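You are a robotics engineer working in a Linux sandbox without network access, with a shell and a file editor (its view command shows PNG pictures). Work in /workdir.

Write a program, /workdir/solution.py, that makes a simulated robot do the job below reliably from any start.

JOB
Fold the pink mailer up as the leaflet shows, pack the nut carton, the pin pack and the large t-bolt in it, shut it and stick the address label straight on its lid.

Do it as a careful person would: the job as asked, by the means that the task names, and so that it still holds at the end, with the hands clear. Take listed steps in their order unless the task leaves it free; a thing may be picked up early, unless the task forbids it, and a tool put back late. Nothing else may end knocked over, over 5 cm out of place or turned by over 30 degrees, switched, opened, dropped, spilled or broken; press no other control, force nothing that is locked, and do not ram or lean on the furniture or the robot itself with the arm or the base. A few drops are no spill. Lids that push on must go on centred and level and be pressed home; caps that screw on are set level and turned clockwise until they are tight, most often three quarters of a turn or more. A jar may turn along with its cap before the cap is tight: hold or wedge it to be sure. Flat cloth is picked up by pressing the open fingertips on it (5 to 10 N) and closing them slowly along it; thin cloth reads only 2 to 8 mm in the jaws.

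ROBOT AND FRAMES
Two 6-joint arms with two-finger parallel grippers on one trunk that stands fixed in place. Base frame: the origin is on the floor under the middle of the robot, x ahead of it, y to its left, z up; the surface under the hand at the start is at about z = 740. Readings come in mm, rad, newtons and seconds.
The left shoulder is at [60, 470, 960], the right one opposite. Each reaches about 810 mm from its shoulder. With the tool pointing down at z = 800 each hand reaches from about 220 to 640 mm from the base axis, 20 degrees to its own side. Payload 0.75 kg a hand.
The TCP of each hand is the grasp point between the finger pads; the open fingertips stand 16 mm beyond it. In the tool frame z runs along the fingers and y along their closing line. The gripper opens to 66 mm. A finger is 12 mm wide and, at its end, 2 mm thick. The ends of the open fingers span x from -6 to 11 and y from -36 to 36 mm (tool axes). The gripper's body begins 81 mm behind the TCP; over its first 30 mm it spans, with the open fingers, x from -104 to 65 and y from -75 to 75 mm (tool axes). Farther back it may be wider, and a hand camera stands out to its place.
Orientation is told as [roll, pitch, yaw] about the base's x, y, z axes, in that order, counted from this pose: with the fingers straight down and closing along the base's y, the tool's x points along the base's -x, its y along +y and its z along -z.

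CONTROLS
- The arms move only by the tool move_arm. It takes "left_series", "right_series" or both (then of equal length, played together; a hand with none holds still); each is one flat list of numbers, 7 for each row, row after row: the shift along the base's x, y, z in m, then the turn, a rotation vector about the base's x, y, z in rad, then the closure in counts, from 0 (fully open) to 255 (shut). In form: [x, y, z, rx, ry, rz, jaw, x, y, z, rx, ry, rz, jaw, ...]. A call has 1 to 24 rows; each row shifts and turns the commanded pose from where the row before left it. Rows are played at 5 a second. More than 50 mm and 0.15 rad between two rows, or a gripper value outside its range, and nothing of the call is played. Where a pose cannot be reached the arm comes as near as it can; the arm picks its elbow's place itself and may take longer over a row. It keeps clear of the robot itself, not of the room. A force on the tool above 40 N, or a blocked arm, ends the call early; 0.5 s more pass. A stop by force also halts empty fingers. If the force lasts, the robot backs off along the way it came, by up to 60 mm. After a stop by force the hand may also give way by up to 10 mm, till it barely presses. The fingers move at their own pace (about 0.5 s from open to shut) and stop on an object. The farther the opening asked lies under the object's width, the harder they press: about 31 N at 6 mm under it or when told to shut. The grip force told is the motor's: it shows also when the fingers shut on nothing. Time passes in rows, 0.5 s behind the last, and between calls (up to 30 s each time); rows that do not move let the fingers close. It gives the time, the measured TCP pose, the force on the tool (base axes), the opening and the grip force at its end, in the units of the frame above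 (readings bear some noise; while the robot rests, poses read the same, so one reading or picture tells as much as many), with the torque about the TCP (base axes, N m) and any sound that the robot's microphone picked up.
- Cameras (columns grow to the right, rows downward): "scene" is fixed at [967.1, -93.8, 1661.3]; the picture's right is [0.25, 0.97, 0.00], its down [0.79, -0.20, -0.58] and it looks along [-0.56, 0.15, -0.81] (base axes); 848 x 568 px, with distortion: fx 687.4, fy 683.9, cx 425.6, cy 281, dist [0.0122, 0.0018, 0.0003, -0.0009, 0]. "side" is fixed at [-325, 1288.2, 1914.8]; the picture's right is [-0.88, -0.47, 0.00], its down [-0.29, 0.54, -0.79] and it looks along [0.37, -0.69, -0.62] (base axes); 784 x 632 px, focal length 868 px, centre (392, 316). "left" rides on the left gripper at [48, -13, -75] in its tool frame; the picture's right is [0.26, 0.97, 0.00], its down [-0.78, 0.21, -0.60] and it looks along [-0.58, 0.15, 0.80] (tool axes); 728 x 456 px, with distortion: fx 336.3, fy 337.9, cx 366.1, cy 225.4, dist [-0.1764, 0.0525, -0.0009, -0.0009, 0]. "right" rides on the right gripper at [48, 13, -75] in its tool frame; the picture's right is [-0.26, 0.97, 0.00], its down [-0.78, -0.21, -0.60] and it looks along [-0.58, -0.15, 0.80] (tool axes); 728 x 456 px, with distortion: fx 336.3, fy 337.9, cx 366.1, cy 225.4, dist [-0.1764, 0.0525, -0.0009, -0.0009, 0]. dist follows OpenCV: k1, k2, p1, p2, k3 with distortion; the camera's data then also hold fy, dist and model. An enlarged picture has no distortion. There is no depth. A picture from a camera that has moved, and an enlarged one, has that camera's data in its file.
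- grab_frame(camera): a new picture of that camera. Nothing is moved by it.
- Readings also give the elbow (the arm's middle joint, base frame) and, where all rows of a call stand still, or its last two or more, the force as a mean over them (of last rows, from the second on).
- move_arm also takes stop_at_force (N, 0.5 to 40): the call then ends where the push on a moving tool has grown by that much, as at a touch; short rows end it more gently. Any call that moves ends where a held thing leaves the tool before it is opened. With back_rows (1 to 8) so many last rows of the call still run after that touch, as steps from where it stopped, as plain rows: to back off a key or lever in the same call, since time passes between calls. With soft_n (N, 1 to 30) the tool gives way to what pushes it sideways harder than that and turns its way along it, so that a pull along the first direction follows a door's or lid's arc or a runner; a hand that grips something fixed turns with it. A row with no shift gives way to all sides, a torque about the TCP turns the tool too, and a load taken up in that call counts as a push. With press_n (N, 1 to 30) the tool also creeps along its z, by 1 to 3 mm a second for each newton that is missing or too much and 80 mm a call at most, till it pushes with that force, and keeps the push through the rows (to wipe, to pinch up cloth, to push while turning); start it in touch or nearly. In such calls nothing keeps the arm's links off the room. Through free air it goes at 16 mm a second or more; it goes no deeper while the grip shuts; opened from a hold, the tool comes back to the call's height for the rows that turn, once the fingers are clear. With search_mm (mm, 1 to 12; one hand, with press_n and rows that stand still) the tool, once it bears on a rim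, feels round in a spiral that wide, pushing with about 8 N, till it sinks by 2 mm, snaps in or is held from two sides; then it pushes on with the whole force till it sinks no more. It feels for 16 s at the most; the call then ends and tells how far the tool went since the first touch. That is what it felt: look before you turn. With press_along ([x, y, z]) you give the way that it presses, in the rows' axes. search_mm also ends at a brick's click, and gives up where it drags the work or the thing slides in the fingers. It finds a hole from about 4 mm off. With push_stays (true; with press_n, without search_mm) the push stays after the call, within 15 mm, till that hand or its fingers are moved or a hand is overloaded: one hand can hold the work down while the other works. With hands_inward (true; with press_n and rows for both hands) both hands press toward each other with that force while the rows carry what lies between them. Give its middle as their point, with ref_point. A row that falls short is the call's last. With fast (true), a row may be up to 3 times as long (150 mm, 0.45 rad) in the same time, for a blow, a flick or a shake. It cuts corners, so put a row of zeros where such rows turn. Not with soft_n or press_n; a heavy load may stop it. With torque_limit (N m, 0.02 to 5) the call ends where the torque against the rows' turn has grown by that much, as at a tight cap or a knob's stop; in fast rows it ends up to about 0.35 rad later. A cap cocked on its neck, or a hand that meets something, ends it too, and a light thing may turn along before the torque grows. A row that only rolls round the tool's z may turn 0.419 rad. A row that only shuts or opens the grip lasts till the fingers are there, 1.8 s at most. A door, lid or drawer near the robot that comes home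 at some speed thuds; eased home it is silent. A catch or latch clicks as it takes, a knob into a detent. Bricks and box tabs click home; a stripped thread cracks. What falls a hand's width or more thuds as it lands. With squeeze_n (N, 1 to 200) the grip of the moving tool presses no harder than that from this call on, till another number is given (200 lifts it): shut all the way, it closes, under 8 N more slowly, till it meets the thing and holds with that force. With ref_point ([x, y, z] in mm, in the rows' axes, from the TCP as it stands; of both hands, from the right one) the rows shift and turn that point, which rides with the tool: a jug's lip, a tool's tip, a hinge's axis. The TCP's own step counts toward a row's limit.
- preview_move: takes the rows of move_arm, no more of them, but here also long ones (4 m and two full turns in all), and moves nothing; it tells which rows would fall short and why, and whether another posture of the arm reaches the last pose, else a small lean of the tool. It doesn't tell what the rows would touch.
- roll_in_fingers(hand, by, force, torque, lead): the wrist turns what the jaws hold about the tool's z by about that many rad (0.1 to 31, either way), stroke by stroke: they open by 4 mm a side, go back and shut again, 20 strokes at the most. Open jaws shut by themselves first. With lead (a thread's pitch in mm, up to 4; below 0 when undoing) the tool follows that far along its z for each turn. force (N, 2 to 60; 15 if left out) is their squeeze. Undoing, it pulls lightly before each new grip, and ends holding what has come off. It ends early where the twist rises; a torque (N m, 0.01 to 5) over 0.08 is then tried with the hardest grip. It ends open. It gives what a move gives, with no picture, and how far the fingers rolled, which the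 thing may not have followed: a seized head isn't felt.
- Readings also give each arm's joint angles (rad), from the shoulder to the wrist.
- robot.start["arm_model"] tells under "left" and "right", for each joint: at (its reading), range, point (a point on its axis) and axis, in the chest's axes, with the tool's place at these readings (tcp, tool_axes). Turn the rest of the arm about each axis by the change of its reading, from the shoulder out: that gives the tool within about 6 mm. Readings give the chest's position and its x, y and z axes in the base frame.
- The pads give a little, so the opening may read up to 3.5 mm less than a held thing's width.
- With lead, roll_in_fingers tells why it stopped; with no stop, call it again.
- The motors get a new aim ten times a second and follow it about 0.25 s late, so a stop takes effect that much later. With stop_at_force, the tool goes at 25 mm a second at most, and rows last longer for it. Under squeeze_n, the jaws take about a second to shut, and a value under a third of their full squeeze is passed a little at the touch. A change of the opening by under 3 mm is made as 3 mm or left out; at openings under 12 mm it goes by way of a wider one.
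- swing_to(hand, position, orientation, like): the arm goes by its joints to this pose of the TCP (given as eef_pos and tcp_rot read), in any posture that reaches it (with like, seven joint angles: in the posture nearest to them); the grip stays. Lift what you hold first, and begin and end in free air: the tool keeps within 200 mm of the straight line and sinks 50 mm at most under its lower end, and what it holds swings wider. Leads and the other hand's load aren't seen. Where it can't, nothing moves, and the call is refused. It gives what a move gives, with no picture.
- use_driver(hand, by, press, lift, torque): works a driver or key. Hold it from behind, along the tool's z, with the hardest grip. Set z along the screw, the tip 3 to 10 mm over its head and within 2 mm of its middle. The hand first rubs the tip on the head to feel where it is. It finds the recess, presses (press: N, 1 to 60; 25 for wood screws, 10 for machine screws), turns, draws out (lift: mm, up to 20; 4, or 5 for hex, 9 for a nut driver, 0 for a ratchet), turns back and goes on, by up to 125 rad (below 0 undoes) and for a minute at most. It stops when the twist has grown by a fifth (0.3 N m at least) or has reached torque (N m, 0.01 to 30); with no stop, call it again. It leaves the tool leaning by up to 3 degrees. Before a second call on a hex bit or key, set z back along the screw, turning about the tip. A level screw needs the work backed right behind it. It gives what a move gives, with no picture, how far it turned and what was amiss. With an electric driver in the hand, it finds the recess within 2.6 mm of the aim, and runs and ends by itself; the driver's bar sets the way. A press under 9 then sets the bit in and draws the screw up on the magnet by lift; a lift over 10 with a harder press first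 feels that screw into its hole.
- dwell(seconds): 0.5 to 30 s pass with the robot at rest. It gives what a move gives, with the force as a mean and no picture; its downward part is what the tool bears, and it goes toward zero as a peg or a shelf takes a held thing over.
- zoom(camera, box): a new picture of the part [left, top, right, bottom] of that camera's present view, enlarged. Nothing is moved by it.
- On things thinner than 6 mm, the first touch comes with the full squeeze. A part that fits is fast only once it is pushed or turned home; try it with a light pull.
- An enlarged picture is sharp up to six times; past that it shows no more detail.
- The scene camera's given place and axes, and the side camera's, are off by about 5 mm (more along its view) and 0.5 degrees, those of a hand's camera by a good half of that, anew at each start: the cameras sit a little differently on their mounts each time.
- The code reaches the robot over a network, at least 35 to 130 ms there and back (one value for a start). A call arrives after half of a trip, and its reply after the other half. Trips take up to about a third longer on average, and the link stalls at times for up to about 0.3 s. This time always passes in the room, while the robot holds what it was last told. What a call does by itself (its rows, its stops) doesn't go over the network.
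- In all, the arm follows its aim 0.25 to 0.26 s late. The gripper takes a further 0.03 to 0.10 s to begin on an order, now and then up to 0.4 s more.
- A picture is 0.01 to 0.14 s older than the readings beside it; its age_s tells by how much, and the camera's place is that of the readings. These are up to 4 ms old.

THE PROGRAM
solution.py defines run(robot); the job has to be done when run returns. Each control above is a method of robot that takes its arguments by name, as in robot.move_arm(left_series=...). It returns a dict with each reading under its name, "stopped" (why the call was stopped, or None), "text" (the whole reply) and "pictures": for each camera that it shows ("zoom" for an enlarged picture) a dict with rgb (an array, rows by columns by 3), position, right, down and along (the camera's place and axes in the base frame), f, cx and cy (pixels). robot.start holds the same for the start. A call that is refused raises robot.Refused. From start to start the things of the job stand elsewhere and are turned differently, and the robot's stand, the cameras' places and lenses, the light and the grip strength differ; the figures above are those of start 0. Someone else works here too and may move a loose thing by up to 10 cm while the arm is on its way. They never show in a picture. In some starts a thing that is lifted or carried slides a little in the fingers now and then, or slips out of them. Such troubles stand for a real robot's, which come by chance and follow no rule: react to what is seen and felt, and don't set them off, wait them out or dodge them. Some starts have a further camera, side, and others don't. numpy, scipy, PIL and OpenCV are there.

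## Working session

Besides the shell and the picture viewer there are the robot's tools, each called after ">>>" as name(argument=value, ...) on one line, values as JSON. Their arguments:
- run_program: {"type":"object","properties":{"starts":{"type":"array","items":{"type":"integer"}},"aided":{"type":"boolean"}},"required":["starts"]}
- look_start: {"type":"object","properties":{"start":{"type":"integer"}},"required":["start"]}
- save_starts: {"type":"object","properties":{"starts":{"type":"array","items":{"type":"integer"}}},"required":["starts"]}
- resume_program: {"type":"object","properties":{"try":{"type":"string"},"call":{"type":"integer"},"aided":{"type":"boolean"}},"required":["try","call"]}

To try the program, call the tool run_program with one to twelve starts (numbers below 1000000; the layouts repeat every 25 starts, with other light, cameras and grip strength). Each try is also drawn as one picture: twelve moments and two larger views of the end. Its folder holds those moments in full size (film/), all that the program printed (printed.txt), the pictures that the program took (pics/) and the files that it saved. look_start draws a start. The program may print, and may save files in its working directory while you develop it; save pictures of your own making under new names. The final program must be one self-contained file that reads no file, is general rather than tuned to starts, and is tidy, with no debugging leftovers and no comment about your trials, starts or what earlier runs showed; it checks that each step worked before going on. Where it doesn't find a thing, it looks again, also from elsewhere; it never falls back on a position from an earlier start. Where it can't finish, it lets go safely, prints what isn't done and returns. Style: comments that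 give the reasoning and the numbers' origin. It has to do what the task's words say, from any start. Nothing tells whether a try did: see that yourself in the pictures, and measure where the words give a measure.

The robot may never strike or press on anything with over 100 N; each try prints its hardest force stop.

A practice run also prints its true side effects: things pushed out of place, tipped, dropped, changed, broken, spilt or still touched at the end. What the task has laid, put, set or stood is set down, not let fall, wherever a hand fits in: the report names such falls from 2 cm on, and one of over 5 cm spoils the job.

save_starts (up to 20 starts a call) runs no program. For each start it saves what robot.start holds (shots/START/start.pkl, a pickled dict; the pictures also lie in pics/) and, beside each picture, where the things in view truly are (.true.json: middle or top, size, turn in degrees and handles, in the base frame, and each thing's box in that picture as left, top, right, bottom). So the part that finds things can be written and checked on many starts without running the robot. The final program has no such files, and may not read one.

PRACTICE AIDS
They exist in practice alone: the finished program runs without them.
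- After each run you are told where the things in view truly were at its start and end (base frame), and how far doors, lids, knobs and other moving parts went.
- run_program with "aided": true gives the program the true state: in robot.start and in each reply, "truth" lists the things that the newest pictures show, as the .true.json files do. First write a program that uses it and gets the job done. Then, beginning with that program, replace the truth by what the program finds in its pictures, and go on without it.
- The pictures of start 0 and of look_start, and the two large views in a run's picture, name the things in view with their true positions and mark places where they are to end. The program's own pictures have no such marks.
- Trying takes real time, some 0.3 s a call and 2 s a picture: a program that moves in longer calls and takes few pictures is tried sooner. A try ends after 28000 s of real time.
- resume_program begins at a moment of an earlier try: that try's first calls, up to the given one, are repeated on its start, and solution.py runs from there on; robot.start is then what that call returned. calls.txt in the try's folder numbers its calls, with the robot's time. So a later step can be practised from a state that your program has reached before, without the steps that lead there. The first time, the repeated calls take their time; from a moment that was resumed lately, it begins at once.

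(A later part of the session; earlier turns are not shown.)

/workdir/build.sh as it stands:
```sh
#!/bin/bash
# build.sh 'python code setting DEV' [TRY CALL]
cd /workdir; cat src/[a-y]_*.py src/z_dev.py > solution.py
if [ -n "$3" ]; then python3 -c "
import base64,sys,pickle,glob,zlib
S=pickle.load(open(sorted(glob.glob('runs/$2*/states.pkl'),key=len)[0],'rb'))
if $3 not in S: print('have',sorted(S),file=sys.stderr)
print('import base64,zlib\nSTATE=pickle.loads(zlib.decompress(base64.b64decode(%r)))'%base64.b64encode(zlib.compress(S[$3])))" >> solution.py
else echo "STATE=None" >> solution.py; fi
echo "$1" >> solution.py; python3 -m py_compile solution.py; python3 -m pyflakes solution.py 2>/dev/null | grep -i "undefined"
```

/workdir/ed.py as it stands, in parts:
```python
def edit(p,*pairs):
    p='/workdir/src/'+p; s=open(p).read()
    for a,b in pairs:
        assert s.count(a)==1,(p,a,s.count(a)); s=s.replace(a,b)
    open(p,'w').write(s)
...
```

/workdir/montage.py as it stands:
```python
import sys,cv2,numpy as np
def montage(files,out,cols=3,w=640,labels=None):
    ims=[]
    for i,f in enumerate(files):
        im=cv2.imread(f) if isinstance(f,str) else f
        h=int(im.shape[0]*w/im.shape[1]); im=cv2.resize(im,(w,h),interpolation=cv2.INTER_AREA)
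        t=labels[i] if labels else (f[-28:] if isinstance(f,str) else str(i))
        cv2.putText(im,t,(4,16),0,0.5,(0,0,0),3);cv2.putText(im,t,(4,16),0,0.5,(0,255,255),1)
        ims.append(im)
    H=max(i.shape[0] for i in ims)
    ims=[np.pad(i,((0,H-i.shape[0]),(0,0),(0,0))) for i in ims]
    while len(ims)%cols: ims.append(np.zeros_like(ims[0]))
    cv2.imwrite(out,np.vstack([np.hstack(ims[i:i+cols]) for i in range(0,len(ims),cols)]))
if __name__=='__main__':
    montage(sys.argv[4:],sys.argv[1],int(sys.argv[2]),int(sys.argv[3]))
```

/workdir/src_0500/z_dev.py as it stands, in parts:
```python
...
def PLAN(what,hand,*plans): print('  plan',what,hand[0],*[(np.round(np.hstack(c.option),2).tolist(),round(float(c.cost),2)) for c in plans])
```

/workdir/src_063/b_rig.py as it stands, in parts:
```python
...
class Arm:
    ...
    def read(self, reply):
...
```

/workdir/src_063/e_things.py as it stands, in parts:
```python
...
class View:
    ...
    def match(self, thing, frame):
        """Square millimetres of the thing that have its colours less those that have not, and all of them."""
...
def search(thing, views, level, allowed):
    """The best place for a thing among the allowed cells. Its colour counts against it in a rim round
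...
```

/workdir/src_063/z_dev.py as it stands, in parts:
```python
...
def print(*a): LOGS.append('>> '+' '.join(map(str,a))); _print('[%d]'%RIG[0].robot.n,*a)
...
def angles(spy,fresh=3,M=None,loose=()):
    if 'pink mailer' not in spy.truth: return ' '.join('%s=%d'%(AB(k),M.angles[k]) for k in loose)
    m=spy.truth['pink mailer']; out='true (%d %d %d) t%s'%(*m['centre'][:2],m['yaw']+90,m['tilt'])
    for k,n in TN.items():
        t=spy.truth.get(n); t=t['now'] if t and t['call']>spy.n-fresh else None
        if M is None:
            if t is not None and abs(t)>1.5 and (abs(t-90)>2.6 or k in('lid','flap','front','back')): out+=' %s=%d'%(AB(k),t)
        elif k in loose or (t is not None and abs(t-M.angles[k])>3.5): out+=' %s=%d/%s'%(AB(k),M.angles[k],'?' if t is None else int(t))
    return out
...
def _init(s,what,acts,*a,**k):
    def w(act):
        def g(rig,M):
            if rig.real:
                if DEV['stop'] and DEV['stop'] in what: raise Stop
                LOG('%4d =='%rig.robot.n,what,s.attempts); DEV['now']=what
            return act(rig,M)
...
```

```bash
cd /workdir
grep -v "share" runs/063_start68/log.txt | cut -c1-150 | awk '/lift the front 1/{p=1} /raise the back/{p=0} p' | grep -v felt; echo; grep -v "share" runs/063_start64/log.txt | cut -c1-150 | awk '/lift the left back ear 1/{p=1} /raise the back/{p=0} p' | grep -v felt
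```

```text
 135 == lift the front 1
     plan front r ([-40.0, -0.0, 1.0], 0.0)
 156  288s seen (318.1 -134.4 -30.6) front=1 sh [0.97, 0.98]
 156 == lift the front 2
     plan front r ([-40.0, -0.0, 1.0], 0.0)
 175  321s seen (317.8 -136.9 -30.4) front=9 sh [0.98, 0.98]
 175 == fold the front 1
     plan front l ([-70.0, -0.4, 1.0], 2.5) ([22.0, -20.0, 0.55, 0.9, 3.14], 0.4)
 194  369s seen (317.5 -137.3 -30.9) front=90 lfe=-12 rfe=-12 sh [0.97, 0.98]
 194 == lift the left back ear 1
     plan left back ear r ([0.0, -0.1, -1.0], 0.7)
 216  406s seen (315.2 -154.6 -27.0) lbe=2 sh [0.97, 0.98]
 216 == lift the left back ear 2
     plan left back ear r ([0.0, -0.1, 1.0], 0.4)
 242  446s seen (308.3 -176.2 -23.1) lbe=5 sh [0.96, 0.97]
 242 == lift the left back ear 3
     plan left back ear r ([0.0, -0.1, 1.0], 0.3)
 267  487s seen (304.1 -200.9 -19.1) lbe=7 sh [0.96, 0.98]
 267 == lift the left back ear 4
     plan left back ear r ([0.0, -0.1, 1.0], 0.2)
 289  525s seen (303.3 -219.9 -15.1) lbe=7 sh [0.96, 0.97]
 289 == lift the left back ear 5
     plan left back ear r ([0.0, -0.1, 1.0], 0.1)
 312  563s seen (301.8 -240.6 -11.1) lbe=5 sh [0.96, 0.97]
 312 == lift the left back ear 6
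     plan left back ear r ([0.0, -0.1, 1.0], 0.1)
 334  601s seen (304.2 -257.8 -6.5) lbe=10 sh [0.96, 0.94]
 334 == fold the left back ear 1
     plan left back ear r ([0.0, -0.2, 1.0], 0.1) ([-30.0, 125.0, 0.55, 0.0, 0.0], 2.4)
 356  645s seen (300.9 -257.1 -8.2) lbe=97 sh [0.96, 0.92]
  PLACE [370. -80.] -36 edge 157.5 cpu 53
     plan mailer l ([-25.0, 120.0, 0.55, 0.0, 0.0], 1.5) ([165.0, -55.0, 0.15, 0.0, 4.71], 0.5)
 375  684s seen (325.2 -206.1 -15.6)  sh [0.96, 0.98]
     plan mailer l ([-25.0, 120.0, 0.55, -0.45, 0.0], 0.7) ([165.0, -55.0, 0.15, 0.0, 4.71], 0.5)
 394  719s seen (347.6 -152.3 -24.1)  sh [0.97, 0.98]
     plan mailer l ([5.0, 115.0, 0.55, -0.45, 3.93], 0.5) ([165.0, -55.0, 0.15, 0.0, 4.71], 0.5)
 413  753s seen (367.8 -89.7 -32.9)  sh [0.97, 0.98]
     plan mailer l ([5.0, 115.0, 0.35, 0.0, 3.14], 0.2) ([5.0, -115.0, 0.15, -0.9, 5.5], 0.2)
 431  785s seen (371.9 -79.8 -34.4)  sh [0.96, 0.99]
 431 == lift the right back ear 1
     plan right back ear r ([0.0, -0.0, -1.0], 0.0)
 453  822s seen (369.8 -80.3 -34.5) rbe=5 sh [0.96, 0.99]
 453 == lift the right back ear 2
     plan right back ear r ([0.0, -0.0, -1.0], 0.0)
 472  857s seen (369.3 -81.4 -34.6) rbe=17 sh [0.96, 0.98]
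 472 == fold the right back ear 1
     plan right back ear r ([0.0, 0.4, -1.0], 0.3) ([30.0, 50.0, 0.55, 0.0, 2.36], 1.2)
 491  895s seen (369.6 -82.3 -34.6) rbe=95 sh [0.98, 0.98]

 230 == lift the left back ear 1
     plan left back ear r ([0.0, 0.1, 1.0], 0.4)
 251  468s seen (328.8 -165.9 9.7) lbe=10 sh [0.96, 0.96]
  PLACE [320. -70.] 0 edge 257.5 cpu 69
     plan mailer l ([5.0, 115.0, 0.35, 0.0, 4.71], 0.1) ([5.0, -115.0, 0.15, 0.9, 3.93], 0.3)
 269  520s seen (326.3 -122.0 6.1)  sh [0.97, 0.96]
     plan mailer l ([5.0, 115.0, 0.15, 0.0, 4.71], 0.0) ([5.0, -115.0, 0.15, 0.9, 2.36], 0.3)
 289  557s seen (322.2 -71.7 1.0)  sh [0.97, 0.97]
 289 == fold the left back ear 1
     plan left back ear l ([0.0, 0.6, 1.0], 1.9) ([30.0, -50.0, 0.75, 0.9, 3.14], 1.9)
 309  598s seen (320.7 -72.5 1.1) lbe=11 sh [0.97, 0.97]
 309 == fold the left back ear 2
     plan left back ear l ([0.0, 0.6, 1.0], 1.9) ([30.0, -50.0, 0.75, 0.9, 3.14], 1.9)
 328  639s seen (320.7 -72.6 1.4) lbe=6 sh [0.97, 0.97]
 328 == lift the left back ear 2
     plan left back ear r ([0.0, 0.4, 1.0], 3.9)
 352  676s seen (323.3 -92.3 3.7) lbe=8 sh [0.96, 0.96]
 352 == fold the left back ear 3
     plan left back ear l ([0.0, 0.6, 1.0], 3.6) ([30.0, -50.0, 0.75, 0.9, 3.14], 1.6)
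 370  719s seen (322.7 -93.6 3.4) lbe=6 sh [0.97, 0.97]
 370 == lift the left back ear 3
     plan left back ear r ([0.0, 0.3, -1.0], 2.2)
 391  754s seen (323.1 -102.0 3.2) lbe=10 sh [0.97, 0.97]
  PLACE [320. -70.] 0 edge 257.5 cpu 109
     plan mailer l ([5.0, 115.0, 0.15, 0.0, 4.71], 0.0) ([5.0, -115.0, 0.15, 0.9, 3.93], 0.2)
 410  807s seen (319.3 -71.3 0.3)  sh [0.96, 0.97]
 410 == fold the left back ear 4
     plan left back ear l ([0.0, 0.6, 1.0], 1.8) ([30.0, -50.0, 0.75, 0.9, 3.14], 2.0)
 429  847s seen (320.0 -72.8 0.2) lbe=12 sh [0.97, 0.97]
 429 == fold the left back ear 5
     plan left back ear l ([0.0, 0.6, 1.0], 1.9) ([30.0, -50.0, 0.75, 0.9, 3.14], 2.0)
 448  888s seen (318.4 -71.8 -0.6) lbe=96 sh [0.96, 0.97]
 448 == lift the right back ear 1
     plan right back ear r ([0.0, -0.0, -1.0], 0.0)
 467  922s seen (318.8 -73.6 -0.7) rbe=14 sh [0.96, 0.95]
 467 == fold the right back ear 1
     plan right back ear r ([0.0, 0.2, -1.0], 0.1) ([30.0, 50.0, 0.75, -0.45, 0.0], 1.6)
 486  959s seen (319.7 -73.2 -0.3) rbe=97 sh [0.96, 0.97]
```

```bash
cd /workdir && grep -v "share" runs/063_start56/log.txt | cut -c1-260 | awk '/stick the label on 1/{p=1} p' | grep -v "^>>"; grep -n "PANELS\[" src/*.py | grep -v "z_dev"; grep -n "parent\|'base'" src/[a-y]*.py | grep -v d_mailer
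```

```text
 732 == stick the label on 1
      label None
 736 located label [ 341.  -461.1  740. ] 39 None
   ! call 745 right hand out of reach, approached as far as the arm can: row 1 (row 1: the arm would meet the robot's body; short by 8.0 mm and 
   trouble in settle 407 ('l dP [-1.2 -0.7  4. ] F [ 2.  1. -0.] op 66.0', array([309.4, 235.7, 954. ])) ('r dP [0. 0. 0.] F [ 1. -2.  1.] op 49.6', array([ 321.1, -477.2,  827.4]))
 755 1605s seen (340.7 0.7 -1.8)  sh [0.94, 0.95]
 755 == stick the label on 2
      label None
 759 located label [ 340.6 -461.3  740. ] 39 None
   ! call 769 right hand out of reach, approached as far as the arm can: row 5 (row 5: the arm would meet the robot's body; short by 3.0 mm and 
   trouble in stick_label 2569 ('l dP [-1.6 -1.   5. ] F [ 0. -0.  0.] op 66.0', array([309. , 235.3, 955. ])) ('r dP [0. 0. 0.] F [0. 1. 2.] op 10.4', array([ 319.5, -468.3,  824.3]))
 779 1651s seen (340.9 0.6 -1.7)  sh [0.94, 0.96]
 779 == stick the label on 3
      label None
 783 located label [ 340.  -461.1  740. ] 39 None
   ! call 795 right hand out of reach, approached as far as the arm can: row 5 (row 5: the arm would meet the robot's body; short by 3.0 mm and 
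   trouble in stick_label 2569 ('l dP [-2.1 -1.5  5.6] F [-0.  0. -0.] op 66.0', array([308.6, 234.8, 955.6])) ('r dP [0. 0. 0.] F [ 1. -1.  1.] op 15.2', array([ 317.8, -468.9,  824.9]))
 805 1699s seen (340.5 0.5 -1.9)  sh [0.94, 0.96]
 805 == stick the label on 4
      label None
 809 located label [ 340.6 -461.   740. ] 39 None
   ! call 815 right hand out of reach, approached as far as the arm can: row 1 (row 1: the arm would meet the robot's body; short by 5.0 mm and 
   trouble in settle 407 ('l dP [-2.1 -1.5  5.6] F [-0.  0. -1.] op 66.0', array([308.6, 234.8, 955.6])) ('r dP [0. 0. 0.] F [ 1. -1.  2.] op 49.6', array([ 320. , -475.4,  827.4]))
 825 1739s seen (340.7 0.0 -2.0)  sh [0.94, 0.95]
 825 == stick the label on 5
      label None
 829 located label [ 339.8 -460.7  740. ] 39 None
   ! call 841 right hand out of reach, approached as far as the arm can: row 5 (row 5: the arm would meet the robot's body; short by 3.0 mm and 
   trouble in stick_label 2569 ('l dP [-2.1 -1.5  5.6] F [ 0.  0. -0.] op 66.0', array([308.6, 234.8, 955.6])) ('r dP [0. 0. 0.] F [1. 0. 0.] op 16.0', array([ 319.3, -471.2,  825.3]))
 851 1787s seen (341.1 0.8 -1.7)  sh [0.93, 0.96]
 851 == stick the label on 6
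      label None
 855 located label [ 340.3 -461.5  740. ] 39 None
      label (array([ -1.7, -21.7,  58.5]), np.float64(0.2))
 884 1857s seen (341.2 2.7 -2.3)  sh [0.92, 0.96]
 884 == press the label down 1
      label (array([ -1.7, -23.7,  58.5]), np.float64(0.0))
     plan label r ([0.2, 1.0, 2.4], 0.0)
 904 1903s seen (342.5 4.3 -2.0)  sh [0.94, 0.96]
src/d_mailer.py:85:            parent, point, (u, v), _ = PANELS[name]
src/f_fold.py:127:        _, point, out, _ = PANELS[name]
src/g_pack.py:122:    _, point, out, _ = PANELS[name]
src/i_main.py:63:    if margin(goal) < 10 or goal(RIMS['base'])[:, 0].min() < rig.room.edge:
```

```bash
cd /workdir && cat > an_lift.py <<'EOF'
import re,glob,sys,numpy as np
rows=[]
for f in sorted(glob.glob('runs/06[0-9]_start*/log.txt')+glob.glob('runs/059_start*/log.txt')):
    L=open(f).read().split('\n'); last=None
    for i,l in enumerate(L):
        m=re.match(r'\s*(\d+)\s+\d+s seen \(([-\d.]+) ([-\d.]+) ([-\d.]+)\)',l)
        if m: last=[float(x) for x in m.groups()]
        m=re.match(r'\s*(\d+) == lift the (.*) (\d)',l)
        if m and last:
            name=m.group(2); p=re.search(r' ([lr]) \(\[(.*)\], ([\d.]+)\)',L[i+1])
            if not p: continue
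            for k in L[i+1:i+14]:
                q=re.match(r'\s*(\d+)\s+\d+s seen \(([-\d.]+) ([-\d.]+) ([-\d.]+)\).*? (?:lbe|rbe|li|ri|front)=(-?\d+)',k)
                if q: break
            else: continue
            new=[float(x) for x in q.groups()]; s=1 if 'left' in name else -1
            pt={'ear':(78,100*s),'ner':(0,175*s),'ont':(-80,0)}[name[-3:]]
            def P(a): c,n=np.cos(np.radians(a[3])),np.sin(np.radians(a[3])); return np.array([a[1]+c*pt[0]-n*pt[1],a[2]+n*pt[0]+c*pt[1]]),np.array([-n,c])*s if name!='front' else -np.array([c,n])
            (a,o),(b,_)=P(last),P(new); felt=[float(x.split()[1]) for x in L[i+2:i+4] if 'felt' in x]
            rows.append((name,p.group(1),f[5:-8],m.group(3),a.round(),last[3],p.group(2),int(new[4]),round((b-a)@o),int(new[0]-last[0]),felt))
for r in sorted(rows,key=lambda r:(r[0],r[1],r[7])):
    if sys.argv[1] in r[0]: print(*r)
EOF
python an_lift.py "left back"; python an_lift.py "right back" | head -14
```

```text
left back ear l 059_start11 1 [451.  70.] -15.8 0.0, 0.5, 1.0 2 -4 19 [-1.0, -2.2]
left back ear l 063_start57 1 [442.  76.] -14.3 0.0, 0.5, 1.0 2 1 20 [-0.3, -1.2]
left back ear l 059_start10 1 [436.  40.] -18.0 0.0, 0.5, 1.0 8 0 20 [0.9, -0.4]
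left back ear l 062_start46 1 [466. -16.] -46.3 0.0, 0.5, 1.0 9 -1 21 [-1.2, -0.8]
left back ear l 059_start11 2 [449.  67.] -11.7 0.0, 0.5, 1.0 10 -2 20 [-1.7, -1.6]
left back ear l 060_start23 1 [458.  81.] -14.4 0.0, 0.5, 1.0 10 0 19 [-1.1, -0.5]
left back ear l 063_start53 1 [451.  66.] -16.7 0.0, 0.5, 1.0 11 -1 21 [-1.3, -0.9]
left back ear l 063_start56 1 [427.  63.] -17.6 0.0, 0.4, 1.0 11 -4 20 [-0.8, -0.7]
left back ear l 059_start1 1 [459.  13.] -29.1 0.0, 0.5, 1.0 12 -4 20 [-1.5, -1.7]
left back ear l 060_start22 1 [457.  38.] -21.8 0.0, 0.5, 1.0 12 0 19 [-1.5, -1.6]
left back ear l 060_start16 1 [442.  53.] -21.2 0.0, 0.5, 1.0 13 -2 19 [-0.3, -0.9]
left back ear l 062_start40 1 [451.  58.] -18.4 0.0, 0.5, 1.0 13 1 21 [-0.6, -0.4]
left back ear l 062_start47 1 [446.  49.] -17.6 0.0, 0.5, 1.0 13 1 21 [0.3, 0.1]
left back ear l 063_start62 1 [429.  85.] -19.9 0.0, 0.3, -1.0 13 3 21 [0.9, 1.6]
left back ear l 059_start8 1 [411.  34.] -15.9 0.0, 0.5, 1.0 14 0 20 [-1.0, -0.5]
left back ear l 059_start9 1 [438.  83.] -10.7 0.0, 0.5, 1.0 14 -1 20 [0.6, 0.8]
left back ear l 062_start37 1 [445.  41.] -24.2 0.0, 0.5, 1.0 14 7 21 [-0.4, 0.1]
left back ear l 062_start44 1 [440.  78.] -14.6 0.0, 0.4, 1.0 14 -8 21 [0.1, -0.9]
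left back ear l 059_start7 1 [447.  75.] -16.0 0.0, 0.5, 1.0 15 -1 20 [-0.1, -0.4]
left back ear l 062_start45 1 [454.  82.] -17.1 0.0, 0.5, 1.0 15 -3 21 [1.2, 0.7]
left back ear l 060_start19 1 [441.  69.] -11.7 0.0, 0.5, 1.0 16 0 19 [-1.3, -1.9]
left back ear l 063_start57 2 [442.  78.] -13.8 0.0, 0.5, 1.0 16 2 21 [-0.8, -1.0]
left back ear r 063_start74 1 [434. -44.] -23.0 0.0, 0.3, -1.0 -2 -4 22 [1.4, 0.4]
left back ear r 059_start13 1 [436. -68.] -27.0 0.0, 0.1, -1.0 0 -7 21 [1.4, 1.6]
left back ear r 062_start42 1 [370. -72.] 6.4 0.0, -0.0, 1.0 1 1 21 [0.7, -0.1]
left back ear r 062_start42 2 [369. -70.] 7.6 0.0, -0.0, 1.0 1 -3 20 [0.2, 0.6]
left back ear r 062_start49 1 [423. -56.] -26.0 0.0, 0.2, -1.0 1 -4 20 [1.1, 0.7]
left back ear r 063_start68 1 [436. -92.] -30.9 0.0, -0.1, -1.0 2 -11 22 [0.4, 0.3]
left back ear r 063_start74 2 [432. -48.] -20.2 0.0, 0.3, -1.0 2 -7 22 [0.6, 0.1]
left back ear r 059_start14 1 [394. -44.] -1.0 0.0, 0.1, 1.0 5 1 20 [-0.3, -0.8]
left back ear r 062_start42 3 [369. -74.] 9.2 0.0, -0.0, 1.0 5 -7 18 [0.1, 0.8]
left back ear r 063_start68 2 [ 430. -101.] -27.0 0.0, -0.1, 1.0 5 -17 26 [-1.1, 0.6]
left back ear r 063_start68 5 [ 405. -144.] -15.1 0.0, -0.1, 1.0 5 -15 23 [-0.5, 0.8]
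left back ear r 062_start49 2 [421. -59.] -22.6 0.0, 0.1, -1.0 6 -8 22 [0.8, 1.1]
left back ear r 063_start68 3 [ 419. -115.] -23.1 0.0, -0.1, 1.0 7 -19 25 [-1.3, 0.9]
left back ear r 063_start68 4 [ 411. -132.] -19.1 0.0, -0.1, 1.0 7 -13 22 [-0.8, 0.1]
left back ear r 059_start13 2 [434. -74.] -24.5 0.0, 0.1, -1.0 8 -11 21 [1.2, 1.4]
left back ear r 063_start64 2 [396.  29.] 1.4 0.0, 0.4, 1.0 8 -17 24 [-3.6, -0.9]
left back ear r 060_start13 1 [436. -64.] -27.0 0.0, 0.2, -1.0 9 -5 19 [1.5, 1.2]
left back ear r 063_start63 1 [424. -65.] -23.3 0.0, 0.1, -1.0 9 -7 20 [0.6, 1.0]
left back ear r 060_start18 1 [437. -86.] -27.9 0.0, -0.1, -1.0 10 -6 18 [0.4, 0.5]
left back ear r 063_start64 1 [392. -45.] 4.1 0.0, 0.1, 1.0 10 -9 21 [-0.5, -0.1]
left back ear r 063_start64 3 [395.  11.] 3.4 0.0, 0.3, -1.0 10 -9 21 [-1.6, -0.2]
left back ear r 063_start68 6 [ 398. -157.] -11.1 0.0, -0.1, 1.0 10 -10 22 [1.0, 0.3]
left back ear r 059_start14 2 [394. -43.] -0.8 0.0, 0.1, 1.0 12 -11 21 [-0.1, -0.4]
left back ear r 063_start74 3 [428. -54.] -16.2 0.0, 0.2, 1.0 12 -9 22 [-0.2, 0.1]
left back ear r 062_start49 3 [415. -65.] -18.3 0.0, 0.1, 1.0 13 -9 22 [0.3, 1.1]
left back ear r 062_start42 4 [368. -81.] 10.4 0.0, -0.0, 1.0 14 -6 19 [0.8, 0.5]
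right back ear r 059_start13 1 [ 346. -278.] -16.6 0.0, -0.0, -1.0 0 2 19 [1.7, 1.3]
right back ear r 059_start8 1 [ 356. -159.] -16.7 0.0, -0.0, -1.0 0 3 19 [0.0, 0.2]
right back ear r 063_start74 1 [ 374. -157.] 8.5 0.0, -0.0, -1.0 1 0 20 [0.7, 0.2]
right back ear r 060_start13 1 [ 347. -291.] -20.9 0.0, -0.3, -1.0 2 1 22 [0.2, -0.0]
right back ear r 059_start13 2 [ 344. -280.] -16.9 0.0, -0.0, -1.0 4 1 18 [1.6, 1.7]
right back ear r 059_start8 2 [ 354. -162.] -17.3 0.0, -0.0, -1.0 4 1 20 [0.4, 0.6]
right back ear r 063_start68 1 [ 380. -206.] -34.4 0.0, -0.0, -1.0 5 2 22 [0.4, 0.7]
right back ear r 059_start14 1 [ 389. -179.] -6.7 0.0, -0.0, -1.0 6 0 18 [0.3, 0.2]
right back ear r 062_start40 1 [ 387. -132.] -19.3 0.0, -0.2, 1.0 6 1 21 [-0.1, -0.6]
right back ear r 062_start46 1 [ 323. -156.] -45.5 0.0, -0.0, 1.0 6 -2 18 [0.5, 0.7]
right back ear r 062_start49 1 [ 372. -159.] 9.1 0.0, -0.0, -1.0 7 0 19 [0.0, 0.2]
right back ear r 059_start1 1 [ 370. -171.] -26.5 0.0, -0.0, 1.0 13 -1 18 [0.1, -0.4]
right back ear r 060_start16 1 [ 376. -139.] -19.6 0.0, -0.2, 1.0 13 0 19 [-0.5, 0.0]
right back ear r 060_start18 1 [ 369. -314.] -12.4 0.0, -0.0, -1.0 13 2 19 [0.0, 0.5]
```

```bash
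cd /workdir && sed -n 222,236p runs/063_start68/calls.txt | cut -c1-260; ls runs/063_start68 | head -30 | tr '\n' ' '; sed -n 60,246p src/b_rig.py
```

```text
222 419.2 s move_arm
223 420.0 s move_arm
224 421.0 s move_arm
225 422.0 s move_arm
226 423.0 s move_arm
227 424.0 s move_arm
228 425.4 s move_arm
229 427.0 s move_arm
230 432.4 s move_arm
231 433.6 s move_arm
232 435.4 s move_arm
233 436.6 s move_arm
234 436.7 s grab_frame
235 441.4 s move_arm
236 442.6 s move_arm
calls.txt film film.png log.txt pics printed.txt solution.py states.pkl table.png truth.pkl view_0054.pkl view_0072.pkl view_0091.pkl view_0113.pkl view_0135.pkl view_0156.pkl view_0175.pkl view_0194.pkl view_0216.pkl view_0238.pkl view_0242.pkl view_0264.pkl view_0267.pkl view_0289.pkl view_0308.pkl view_0312.pkl view_0334.pkl view_0356.pkl view_0375.pkl view_0394.pkl 
    def joints_for(self, tip, axes, near=None):
        q = inverse(self.hand, tip - self.shift - axes @ TIP, axes, near)
        return None if q is None else q - self.offsets

    def true_camera(self, camera, state=None):
        """A picture of this hand with the calibrated place of its camera; state is the readings at its time."""
        q, tcp, tcp_axes = state or (self.q, self.tcp, self.tcp_axes)
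        tip, axes = self.pose(q)
        seat = tcp_axes.T @ (camera.place - tcp) - TIP + self.mount[:3]
        picture = dict(camera.picture, fingers=finger_solids(Way(tip, axes, jaw_for(self.opening))))
        return Camera(picture, tip + axes @ seat, axes @ turn(self.mount[3:]) @ tcp_axes.T @ camera.axes)

    def rows(self, ways):
        """Rows of move_arm that lead through the waypoints, one each."""
        rows, at = [], self.q.copy()
        # An arm that has come to rest beyond a limit has to get back from there.
        low, high = np.minimum(JOINT_MIN, at - 0.03), np.maximum(JOINT_MAX, at + 0.03)
        for way in ways:
            q = self.joints_for(way.tip, way.axes, at)
            if q is None or (q < low).any() or (q > high).any():
                raise Trouble(f'the {self.hand} hand does not reach {np.round(way.tip)}')
            # Friction acts against the way that each joint went last.
            self.drag = np.clip(self.drag + (q - at) / 0.002, -1, 1)
            at = q
            wrench = np.r_[way.push, way.twist + cross(way.axes @ TIP, way.push)]
            load = jacobian(self.hand, q).T @ wrench / STIFFNESS
            aim = q + self.drag * self.play + load
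            (p0, a0), (p1, a1) = forward(self.hand, self.aim), forward(self.hand, aim)
            rows.append(np.r_[(p1 - p0) / 1000, turn_of(a1 @ a0.T), way.jaw])
            self.aim, self.end = aim, q
        return np.array(rows)

    def stop(self):
        """After a stop the robot aims at where it is."""
        self.aim, self.drag, self.goal = self.q.copy(), np.zeros(6), Way(*self.pose(), self.goal.jaw)

    def learn_aim(self):
        """The aim cannot be read and drifts, but in free air it lies the play ahead of a joint that has moved."""
        seen = self.q + self.drag * self.play
        self.aim += 0.6 * (np.abs(self.drag) > 0.99) * (seen - self.aim)


def between(a, b, t):
    """The waypoint a share t of the way from a to b."""
    return Way(a.tip + (b.tip - a.tip) * t, turn(turn_of(b.axes @ a.axes.T) * t) @ a.axes, b.jaw,
               a.push + (b.push - a.push) * t, a.twist + (b.twist - a.twist) * t)


class Rig:
    """The robot with its two arms and what is known of the room."""

    real = True

    def __init__(self, robot):
        self.robot = robot
        self.arms = {hand: Arm(hand, robot.start) for hand in SIDE}
        self.room, self.clicks, self.cost, self.limit = Room({}), 0, 0.0, HOPELESS

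    def __getitem__(self, hand):
        return self.arms[hand]

    def take(self, reply):
        """Reads a reply, and counts the clicks that were heard."""
        for arm in self.arms.values():
            arm.read(reply)
        self.clicks += sum(line.count('click') for line in reply['text'].splitlines() if line.startswith('heard'))
        return reply

    def move(self, paths, step=25.0, free=True, rest=0, **options):
        """Leads each hand through its waypoints, the hands in step, by `step` mm a row, and then rests for
        `rest` rows. What a waypoint leaves out stays as it is. free: the hands end out of touch."""
        paths = {h: list(p) if isinstance(p, (list, tuple)) else [p] for h, p in paths.items()}
        dense = {h: [] for h in paths}
        last = {h: self[h].goal for h in paths}
        for i in range(max(map(len, paths.values()))):
            ends, count = {}, 1
            for h, path in paths.items():
                a, b = last[h], path[min(i, len(path) - 1)]
                ends[h] = b = Way(a.tip if b.tip is None else np.asarray(b.tip, float),
                                  a.axes if b.axes is None else b.axes, a.jaw if b.jaw is None else b.jaw,
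                                  b.push, b.twist)
                count = max(count, np.linalg.norm(b.tip - a.tip) / step,
                            np.linalg.norm(turn_of(b.axes @ a.axes.T)) / min(0.135, step / 120))
            count = int(np.ceil(count - 1e-6))
            for h in paths:
                dense[h] += [between(last[h], ends[h], (k + 1) / count) for k in range(count)]
            last = ends
        dense = {h: ways + ways[-1:] * rest for h, ways in dense.items()}
        while dense:
            done = self.play({h: self[h].rows(ways) for h, ways in dense.items()}, options)
            dense = {h: ways[done:] for h, ways in dense.items() if ways[done:]}
        for h in paths:
            self[h].goal = last[h]
            if free:
                self[h].learn_aim()

    def play(self, rows, options):
        """Plays the rows and tells how many of them are done."""
        # A row may hold 50 mm and 0.15 rad; the allowance for friction can push one over that.
        sizes = [np.linalg.norm(r[:, :6].reshape(-1, 2, 3), axis=2) / (0.049, 0.149) for r in rows.values()]
        parts = np.ceil(np.max(sizes, (0, 2))).clip(1).astype(int)
        for r in rows.values():
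            r[:, :6] /= parts[:, None]
        rows, count = {h: r.repeat(parts, 0) for h, r in rows.items()}, parts.sum()
        for i in range(0, count, 24):
            series = {h + '_series': np.concatenate(r[i:i + 24]).tolist() for h, r in rows.items()}
            borne = {h: arm.force[2] for h, arm in self.arms.items()}
            reply = self.take(self.robot.move_arm(**series, **options))
            failure = reply['stopped'] or ('out of reach' in reply['text'] and 'a row fell short')
            if failure:
                for h in rows:
                    self[h].stop()
                # A stop also takes the push off a hand that holds the mailer down. It is put back on.
                for h, arm in self.arms.items():
                    if reply['stopped'] and (goal := arm.goal).push.any() and arm.force[2] < borne[h] / 2:
                        arm.stop()
                        self.move({h: Way(push=goal.push, twist=goal.twist)}, free=False, rest=1)
                # The robot takes card that gives way between the fingers for a thing that is lost.
                lost = re.search(r'row (\d+).*held thing left', failure)
                if lost and not any(len(self[h].load) for h in rows):
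                    return np.searchsorted(parts.cumsum(), i + int(lost[1]) - 1, 'right')
                raise Trouble(f'a move was stopped: {failure}')
        return len(parts)

    def wait(self, seconds):
        self.take(self.robot.dwell(seconds=seconds))

    def check(self, condition, complaint):
        if not condition:
            raise Trouble(complaint)

    def settle(self, hands, within=1.0, tries=3):
        """Aims again till the hands are within so many mm of their goals."""
        for _ in range(tries):
            off = [h for h in hands if np.linalg.norm(self[h].pose()[0] - self[h].goal.tip) > within]
            if not off:
                return
            self.move({h: Way() for h in off}, rest=1)

    def look(self, name):
        """A new picture of the camera of that name."""
        camera = Camera(self.robot.grab_frame(camera=name)['pictures'][name])
        if name not in SIDE:
            return camera
        arm = self[name]
        arm.eye = camera.at(arm.tcp_axes.T @ (camera.place - arm.tcp), arm.tcp_axes.T @ camera.axes)
        return arm.true_camera(camera)

    def look_at(self, hand, points):
        """A picture from a hand that is enlarged to hold just the points."""
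        arm = self[hand]
        if arm.eye is None:
            self.look(hand)
        camera = arm.true_camera(arm.eye.at(arm.tcp + arm.tcp_axes @ arm.eye.place, arm.tcp_axes @ arm.eye.axes))
        size = vec(*camera.rgb.shape[1::-1])
        pixels = camera.project(points[camera.shows(points, -150)]).clip(0, size)
        low, high = (pixels.min(0), pixels.max(0)) if len(pixels) else (0 * size, size)
        # Enlarged more than six times, a picture gets no sharper.
        extent = size * np.clip(((high - low + 16) / size).max(), 1 / 6, 1)
        corner = np.clip((low + high - extent) / 2, 0, size - extent)
        box = [int(x) for x in np.r_[corner, corner + extent]]
        return arm.true_camera(Camera(self.robot.zoom(camera=hand, box=box)['pictures']['zoom']))


class Rehearsal(Rig):
    """A rig that only pretends to move, to find out whether a step can be done and at what cost."""
    real = False

    def __init__(self, rig, frame, limit):
        self.arms = {hand: copy.copy(arm) for hand, arm in rig.arms.items()}
        self.room, self.clicks, self.cost, self.limit = rig.room, 0, 0.0, limit
        set_lookouts(self, frame)
        for arm in self.arms.values():
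            arm.q = arm.lookout
            arm.stop()

    def play(self, rows, options):
        for hand in rows:
            self[hand].q = self[hand].end
        self.clicks += 2
        return len(rows[hand])

    def settle(self, *arguments):
        pass

    wait = check = settle
```

```bash
cd /workdir && python - <<'EOF'
from ed import *
edit('z_dev.py',("if DEV['stop'] and DEV['stop'] in what: raise Stop","if DEV['stop'] and DEV['stop'] in what or rig.robot.n>DEV.get('max',9999): raise Stop"),
 ("out='true (%d %d %d) t%s'","out='true (%.1f %.1f %.1f) t%s'"))
EOF
./build.sh "DEV.update(snap=('pinch_lift','felt_height'),cams=('scene',),hand=('pinch_lift',),mm=70,keep=True,max=270)" 063_start68 194
```

```text
(no output)
```

>>> resume_program(try="063_start68", call=194, aided=true)

```text
start 68: the program ran to its end; ended at 485 s after 115 calls; force stops 0; side effects: none; picture: runs/064_start68/film.png
truly, at the start (base frame, mm): pink mailer middle [300.0, -208.0, 741.0], turned -98.0 degrees; nut carton middle [313.0, 134.0, 760.0], turned -168.0 degrees; pink mailer inside top [304.0, -209.0, 742.0], turned -98.0 degrees; pin pack middle [381.0, 153.0, 761.0], turned -168.0 degrees; large t-bolt middle [245.0, 119.0, 760.0], turned -168.0 degrees; address label middle [334.0, -487.0, 815.0], turned -111.0 degrees; pink mailer right back ear middle [364.0, -326.0, 741.0], turned to 0.0 degrees (shut 90.0, open 0.0); pink mailer right outer wall middle [283.0, -322.0, 741.0], turned to -0.0 degrees (shut 90.0, open 0.0); pink mailer right wall top middle [279.0, -353.0, 741.0], turned to 0.0 degrees (shut 90.0, open 0.0); pink mailer right inner wall middle [274.0, -383.0, 741.0], turned to 0.0 degrees (shut 90.0, open 0.0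); pink mailer back wall middle [382.0, -220.0, 741.0], turned to -0.0 degrees (shut 90.0, open 0.0); pink mailer right lid wing middle [449.0, -331.0, 741.0], turned to 0.0 degrees (shut 90.0, open 0.0); pink mailer right front ear middle [204.0, -302.0, 741.0], turned to -0.0 degrees (shut 90.0, open 0.0); label feeder middle [374.0, -502.0, 777.0], turned -111.0 degrees; pink mailer lid middle [462.0, -232.0, 741.0], turned to -0.0 degrees (shut 90.0, open 0.0); pink mailer front wall middle [219.0, -196.0, 741.0], turned to 0.0 degrees (shut 90.0, open 0.0)
truly, at the end (base frame, mm): pink mailer middle [313.0, -173.0, 741.0], turned -110.0 degrees; nut carton middle [313.0, 134.0, 760.0], turned -168.0 degrees; pink mailer inside top [317.0, -174.0, 742.0], turned -110.0 degrees; pin pack middle [381.0, 153.0, 761.0], turned -168.0 degrees; large t-bolt middle [245.0, 119.0, 760.0], turned -168.0 degrees; address label middle [334.0, -487.0, 815.0], turned -111.0 degrees; pink mailer left front ear middle [294.0, -53.0, 768.0], turned to -13.4 degrees (shut 90.0, open 0.0); label feeder middle [374.0, -502.0, 777.0], turned -111.0 degrees; sample board middle [313.0, 134.0, 749.0], turned -168.0 degrees; pink mailer right inner wall middle [253.0, -338.0, 750.0], turned to 17.5 degrees (shut 90.0, open 0.0); pink mailer left inner wall middle [374.0, -8.0, 749.0], turned to 15.8 degrees (shut 90.0, open 0.0); pink mailer right wall top middle [263.0, -310.0, 741.0], turned to 0.7 degrees (shut 90.0, open 0.0); pink mailer left wall top middle [364.0, -36.0, 741.0], turned to 0.5 degrees (shut 90.0, open 0.0); pink mailer right back ear middle [352.0, -301.0, 741.0], turned to 0.3 degrees (shut 90.0, open 0.0); pink mailer right outer wall middle [274.0, -281.0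, 741.0], turned to -0.0 degrees (shut 90.0, open 0.0); pink mailer right front ear middle [221.0, -252.0, 768.0], turned to -13.4 degrees (shut 90.0, open 0.0)
truly, parts that move: pink mailer right back ear turns from 90 (shut) to 0 (open) degrees: 0 at the start, 0 to 0.3 on the way, 0.3 at the end; pink mailer right outer wall turns from 90 (shut) to 0 (open) degrees: -0 at the start, -0.1 to 0.5 on the way, -0 at the end; pink mailer right wall top turns from 90 (shut) to 0 (open) degrees: 0 at the start, 0 to 5 on the way, 0.7 at the end; pink mailer right inner wall turns from 90 (shut) to 0 (open) degrees: 0 at the start, 0 to 43 on the way, 17.5 at the end; pink mailer back wall turns from 90 (shut) to 0 (open) degrees: -0 at the start, -0.3 to -0 on the way, -0 at the end; pink mailer right lid wing turns from 90 (shut) to 0 (open) degrees: 0 at the start, 0 to 0.3 on the way, 0.3 at the end; pink mailer right front ear turns from 90 (shut) to 0 (open) degrees: -0 at the start, -29.6 to 0.2 on the way, -13.4 at the end; pink mailer lid turns from 90 (shut) to 0 (open) degrees: -0 at the start, -0 to 0.1 on the way, 0 at the end
end: call 309 t 485 cpu 9 retries [('lift the left back ear', 4)] last lift the left back ear
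```

```bash
cd /workdir; cut -c1-170 runs/064_start68/log.txt | sed -e 's/lfe=-1[0-9] rfe=-1[0-9]//; s/li=1[0-9]//; s/ri=1[0-9]//; s/front=[0-9]*//' | head -70; ls runs/064_start68/s_* | head -50 | xargs -n1 basename | tr '\n' ' '
```

```text
 194 == lift the left back ear 1
     plan left back ear r ([0.0, -0.1, -1.0], 0.7)
 199     pinch_lift 1781 true (318.0 -130.0 -30.0) t0  lfe=-13  r dP [-1.1 -4.6 -4.8] F [1. 0. 3.] op 65.6
 201     felt_height 1716 true (317.0 -131.0 -30.0) t0  lfe=-13  r dP [ 1.1 -0.7  0.9] F [ 4.  4. 15.] op 65.6
 203     felt_height 1718 true (317.0 -131.0 -30.0) t0  lfe=-13  r dP [ 0.1 -0.3  0.2] F [-0. -1. -3.] op 65.6
       felt 1.1
 205     felt_height 1716 true (317.0 -131.0 -30.0) t0  lfe=-13  r dP [-3.9 -1.6 -0.6] F [-1. -0. 21.] op 65.9
 207     felt_height 1718 true (317.0 -131.0 -30.0) t0  lfe=-13  r dP [1.5 3.8 2. ] F [-1. -1. -2.] op 65.6
       felt -0.2
 210     pinch_lift 1789 true (317.0 -131.0 -30.0) t0  lfe=-13  r dP [ 0.6 -0.5 -0. ] F [-6. -7.  2.] op 65.6
 213     pinch_lift 1791 true (317.0 -131.0 -30.0) t0  lfe=-13  r dP [1.2 0.8 0.3] F [ 4.  4. 26.] op 65.9
 216     pinch_lift 1792 true (317.0 -131.0 -30.0) t0  lfe=-13  r dP [1.1 0.5 0.1] F [ 7.  7. 15.] op 56.7
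 220     pinch_lift 1799 true (318.0 -130.0 -30.0) t0  lfe=-13  r dP [-2.1 -3.7 -2.3] F [4. 3. 9.] op 42.4
 223     pinch_lift 1800 true (317.0 -136.0 -28.0) t0  lfe=-13  r dP [ 0.5 -1.  -0.5] F [ 2.  1. -4.] op 59.4
 230  403s seen (317.1 -142.8 -29.6) true (317.0 -136.0 -28.0) t0 lbe=0/? sh [0.97, 0.97]
 230 == lift the left back ear 2
     plan left back ear r ([0.0, -0.1, 1.0], 0.6)
 235     pinch_lift 1781 true (317.0 -136.0 -28.0) t0  lfe=-13  r dP [-1.2 -1.8 -2.1] F [1. 1. 3.] op 65.9
 237     felt_height 1716 true (317.0 -136.0 -28.0) t0  lfe=-13  r dP [-1.7  1.7  1.2] F [-1.  1. 17.] op 65.6
 239     felt_height 1718 true (316.0 -138.0 -28.0) t0  lfe=-13  r dP [-3.9 -1.7 -3.4] F [ 4.  4. -3.] op 65.9
       felt 1.1
 241     felt_height 1716 true (316.0 -138.0 -28.0) t0  lfe=-13  r dP [-4.  -1.6 -0.1] F [-0.  1. 21.] op 65.9
 243     felt_height 1718 true (316.0 -138.0 -29.0) t0  lfe=-13  r dP [-3.1 -0.8 -4.5] F [-2.  0. -2.] op 65.9
       felt 0.5
 246     pinch_lift 1789 true (316.0 -138.0 -29.0) t0  lfe=-13  r dP [ 1.1  1.  -0.6] F [-8. -7.  2.] op 65.9
 252     pinch_lift 1791 true (316.0 -138.0 -29.0) t0  lfe=-13  r dP [-1.3 -1.3 -0.4] F [ 1.  4. 22.] op 65.3
 255     pinch_lift 1792 true (316.0 -138.0 -29.0) t0  lfe=-13  r dP [-0.4 -0.5  0.7] F [ 3.  4. 12.] op 58.1
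 259     pinch_lift 1799 true (314.0 -142.0 -28.0) t0  lfe=-13 lbe=5  r dP [-3.9 -2.2 -2.2] F [4. 5. 5.] op 42.1
 262     pinch_lift 1800 true (316.0 -150.0 -25.0) t0  lfe=-13 lbe=5  r dP [1.5 0.1 3.6] F [ 0.  0. -5.] op 59.1
 268  442s seen (315.4 -157.1 -25.6) true (316.0 -150.0 -25.0) t0 lbe=7/? sh [0.97, 0.98]
 268 == lift the left back ear 3
     plan left back ear r ([0.0, -0.1, 1.0], 0.3)
 272     pinch_lift 1781 true (316.0 -150.0 -25.0) t0  lfe=-13 lbe=5  r dP [-4.1 -2.6 -4.1] F [0. 2. 2.] op 65.9
 274     felt_height 1716 true (310.0 -161.0 -25.0) t0  lfe=-13 lbe=4  r dP [-2.7 -0.6 -1.2] F [-0.  2. 17.] op 65.3
 276     felt_height 1718 true (310.0 -161.0 -25.0) t0  lfe=-13 lbe=4  r dP [1.9 3.6 2.5] F [-2. -1. -2.] op 65.9
       felt -1.4
 278     felt_height 1716 true (310.0 -161.0 -25.0) t0  lfe=-13 lbe=4  r dP [-2.3 -2.3 -0.4] F [ 0.  0. 22.] op 65.9
 280     felt_height 1718 true (310.0 -160.0 -26.0) t0  lfe=-13 lbe=4  r dP [-2.  -1.5 -4.8] F [ 0.  0. -3.] op 65.9
       felt 0.0
 283     pinch_lift 1789 true (310.0 -160.0 -26.0) t0  lfe=-13 lbe=4  r dP [ 0.   0.4 -2.2] F [-6. -6.  2.] op 65.9
 289     pinch_lift 1791 true (310.0 -160.0 -26.0) t0  lfe=-13 lbe=2  r dP [3.  2.6 1.3] F [-3. -2. 19.] op 65.6
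 292     pinch_lift 1792 true (311.0 -162.0 -24.0) t0  lfe=-13  r dP [1.7 1.9 1.3] F [8. 9. 9.] op 54.3
 296     pinch_lift 1799 true (310.0 -163.0 -24.0) t0  lfe=-13  r dP [-2.7 -3.3 -2. ] F [3. 4. 4.] op 40.2
 299     pinch_lift 1800 true (313.0 -173.0 -20.0) t0  lfe=-13 lbe=4  r dP [5.2 0.8 6.3] F [ 2.  1. -4.] op 59.1
 309  485s seen (312.5 -179.7 -21.3) true (313.0 -173.0 -20.0) t0 lbe=6/? sh [0.96, 0.96]
s_0198_pinch_lift_scene.jpg s_0199_pinch_lift_right.jpg s_0201_felt_height_scene.jpg s_0203_felt_height_scene.jpg s_0205_felt_height_scene.jpg s_0207_felt_height_scene.jpg s_0209_pinch_lift_scene.jpg s_0210_pinch_lift_right.jpg s_0212_pinch_lift_scene.jpg s_0213_pinch_lift_right.jpg s_0215_pinch_lift_scene.jpg s_0216_pinch_lift_right.jpg s_0219_pinch_lift_scene.jpg s_0220_pinch_lift_right.jpg s_0222_pinch_lift_scene.jpg s_0223_pinch_lift_right.jpg s_0234_pinch_lift_scene.jpg s_0235_pinch_lift_right.jpg s_0237_felt_height_scene.jpg s_0239_felt_height_scene.jpg s_0241_felt_height_scene.jpg s_0243_felt_height_scene.jpg s_0245_pinch_lift_scene.jpg s_0246_pinch_lift_right.jpg s_0251_pinch_lift_scene.jpg s_0252_pinch_lift_right.jpg s_0254_pinch_lift_scene.jpg s_0255_pinch_lift_right.jpg s_0258_pinch_lift_scene.jpg s_0259_pinch_lift_right.jpg s_0261_pinch_lift_scene.jpg s_0262_pinch_lift_right.jpg s_0271_pinch_lift_scene.jpg s_0272_pinch_lift_right.jpg s_0274_felt_height_scene.jpg s_0276_felt_height_scene.jpg s_0278_felt_height_scene.jpg s_0280_felt_height_scene.jpg s_0282_pinch_lift_scene.jpg s_0283_pinch_lift_right.jpg s_0288_pinch_lift_scene.jpg s_0289_pinch_lift_right.jpg s_0291_pinch_lift_scene.jpg s_0292_pinch_lift_right.jpg s_0295_pinch_lift_scene.jpg s_0296_pinch_lift_right.jpg s_0298_pinch_lift_scene.jpg s_0299_pinch_lift_right.jpg 
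```

```bash
cd /workdir && cat >> an_lift.py <<'EOF'
import collections
S=collections.defaultdict(list)
for r in rows:
    o=[float(x) for x in r[6].split(',')]; kind=r[0].split()[-1]
    S[(r[0] if kind!='inner' else r[0],r[1],round(o[1],1)+0.0,o[2])].append(r[7])
if sys.argv[1]=='all':
    for k in sorted(S): print(k,S[k])
EOF
python an_lift.py all; python montage.py v/a.png 4 400 runs/064_start68/s_02{13,16,20,23,52,55,59,62}_pinch_lift_right.jpg
```

```text
('front', 'l', -0.5, 1.0) [14, 11]
('front', 'l', -0.2, -1.0) [7]
('front', 'l', -0.2, 1.0) [13, 9, 0, 15, 12, 12, 5, 4, 9, 16, 10, 13, 5, 14, 15]
('front', 'l', -0.1, 1.0) [8, 7]
('front', 'r', -0.2, 1.0) [12]
('front', 'r', -0.1, 1.0) [8, 4, 8, 6]
('front', 'r', 0.0, 1.0) [1, 0, 15, 9, 12, 1, 7, 14, 1, 9, 1]
('front', 'r', 0.1, 1.0) [10]
('front', 'r', 0.2, 1.0) [0, 10, 1, 3, 12]
('front', 'r', 0.3, 1.0) [12]
('left back ear', 'l', 0.3, -1.0) [13]
('left back ear', 'l', 0.4, 1.0) [14, 11]
('left back ear', 'l', 0.5, 1.0) [12, 8, 2, 10, 15, 14, 14, 13, 16, 12, 10, 14, 13, 15, 9, 13, 11, 2, 16]
('left back ear', 'r', -0.1, -1.0) [10, 2]
('left back ear', 'r', -0.1, 1.0) [5, 7, 7, 5, 10]
('left back ear', 'r', 0.0, 1.0) [1, 1, 5, 14]
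('left back ear', 'r', 0.1, -1.0) [0, 8, 6, 9]
('left back ear', 'r', 0.1, 1.0) [5, 12, 13, 10]
('left back ear', 'r', 0.2, -1.0) [9, 1]
('left back ear', 'r', 0.2, 1.0) [12]
('left back ear', 'r', 0.3, -1.0) [10, -2, 2]
('left back ear', 'r', 0.4, 1.0) [8]
('left inner', 'l', 0.1, -1.0) [21, 14, 19, 22, 18, 20, 19, 19, 17, 5, 18, 17]
('left inner', 'l', 0.1, 1.0) [19, 21]
('left inner', 'l', 0.2, -1.0) [12, 20, 18]
('left inner', 'l', 0.2, 1.0) [21]
('left inner', 'l', 0.3, -1.0) [18, 16, 17]
('left inner', 'l', 0.3, 1.0) [18]
('left inner', 'l', 0.4, -1.0) [15, 21, 17, 18]
('left inner', 'l', 0.5, -1.0) [20, 21, 18, 17, 16, 12]
('right back ear', 'r', -0.4, -1.0) [15]
('right back ear', 'r', -0.3, -1.0) [2]
('right back ear', 'r', -0.3, 1.0) [14, 15, 22, 17, 15, 13, 21, 14, 16, 13]
('right back ear', 'r', -0.2, 1.0) [13, 14, 6, 19, 13, 13]
('right back ear', 'r', -0.1, 1.0) [21, 14]
('right back ear', 'r', 0.0, -1.0) [0, 4, 15, 6, 18, 0, 4, 15, 13, 7, 17, 15, 14, 5, 17, 1, 13]
('right back ear', 'r', 0.0, 1.0) [13, 87, 87, 6, 16]
('right inner', 'r', -0.1, 1.0) [0]
('right inner', 'r', 0.0, -1.0) [20, 21, 18, 19, 21, 17, 19, 19, 20, 21, 19, 21, 17, 18, 19, 19, 18, 20, 18]
('right inner', 'r', 0.0, 1.0) [20, 19, 18]
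('right inner', 'r', 0.1, -1.0) [19, 19, 18]
('right inner', 'r', 0.2, -1.0) [19, 17, 19]
('right inner', 'r', 0.3, -1.0) [18]
('right inner', 'r', 0.4, -1.0) [17]
('right inner', 'r', 0.4, 1.0) [19]
```

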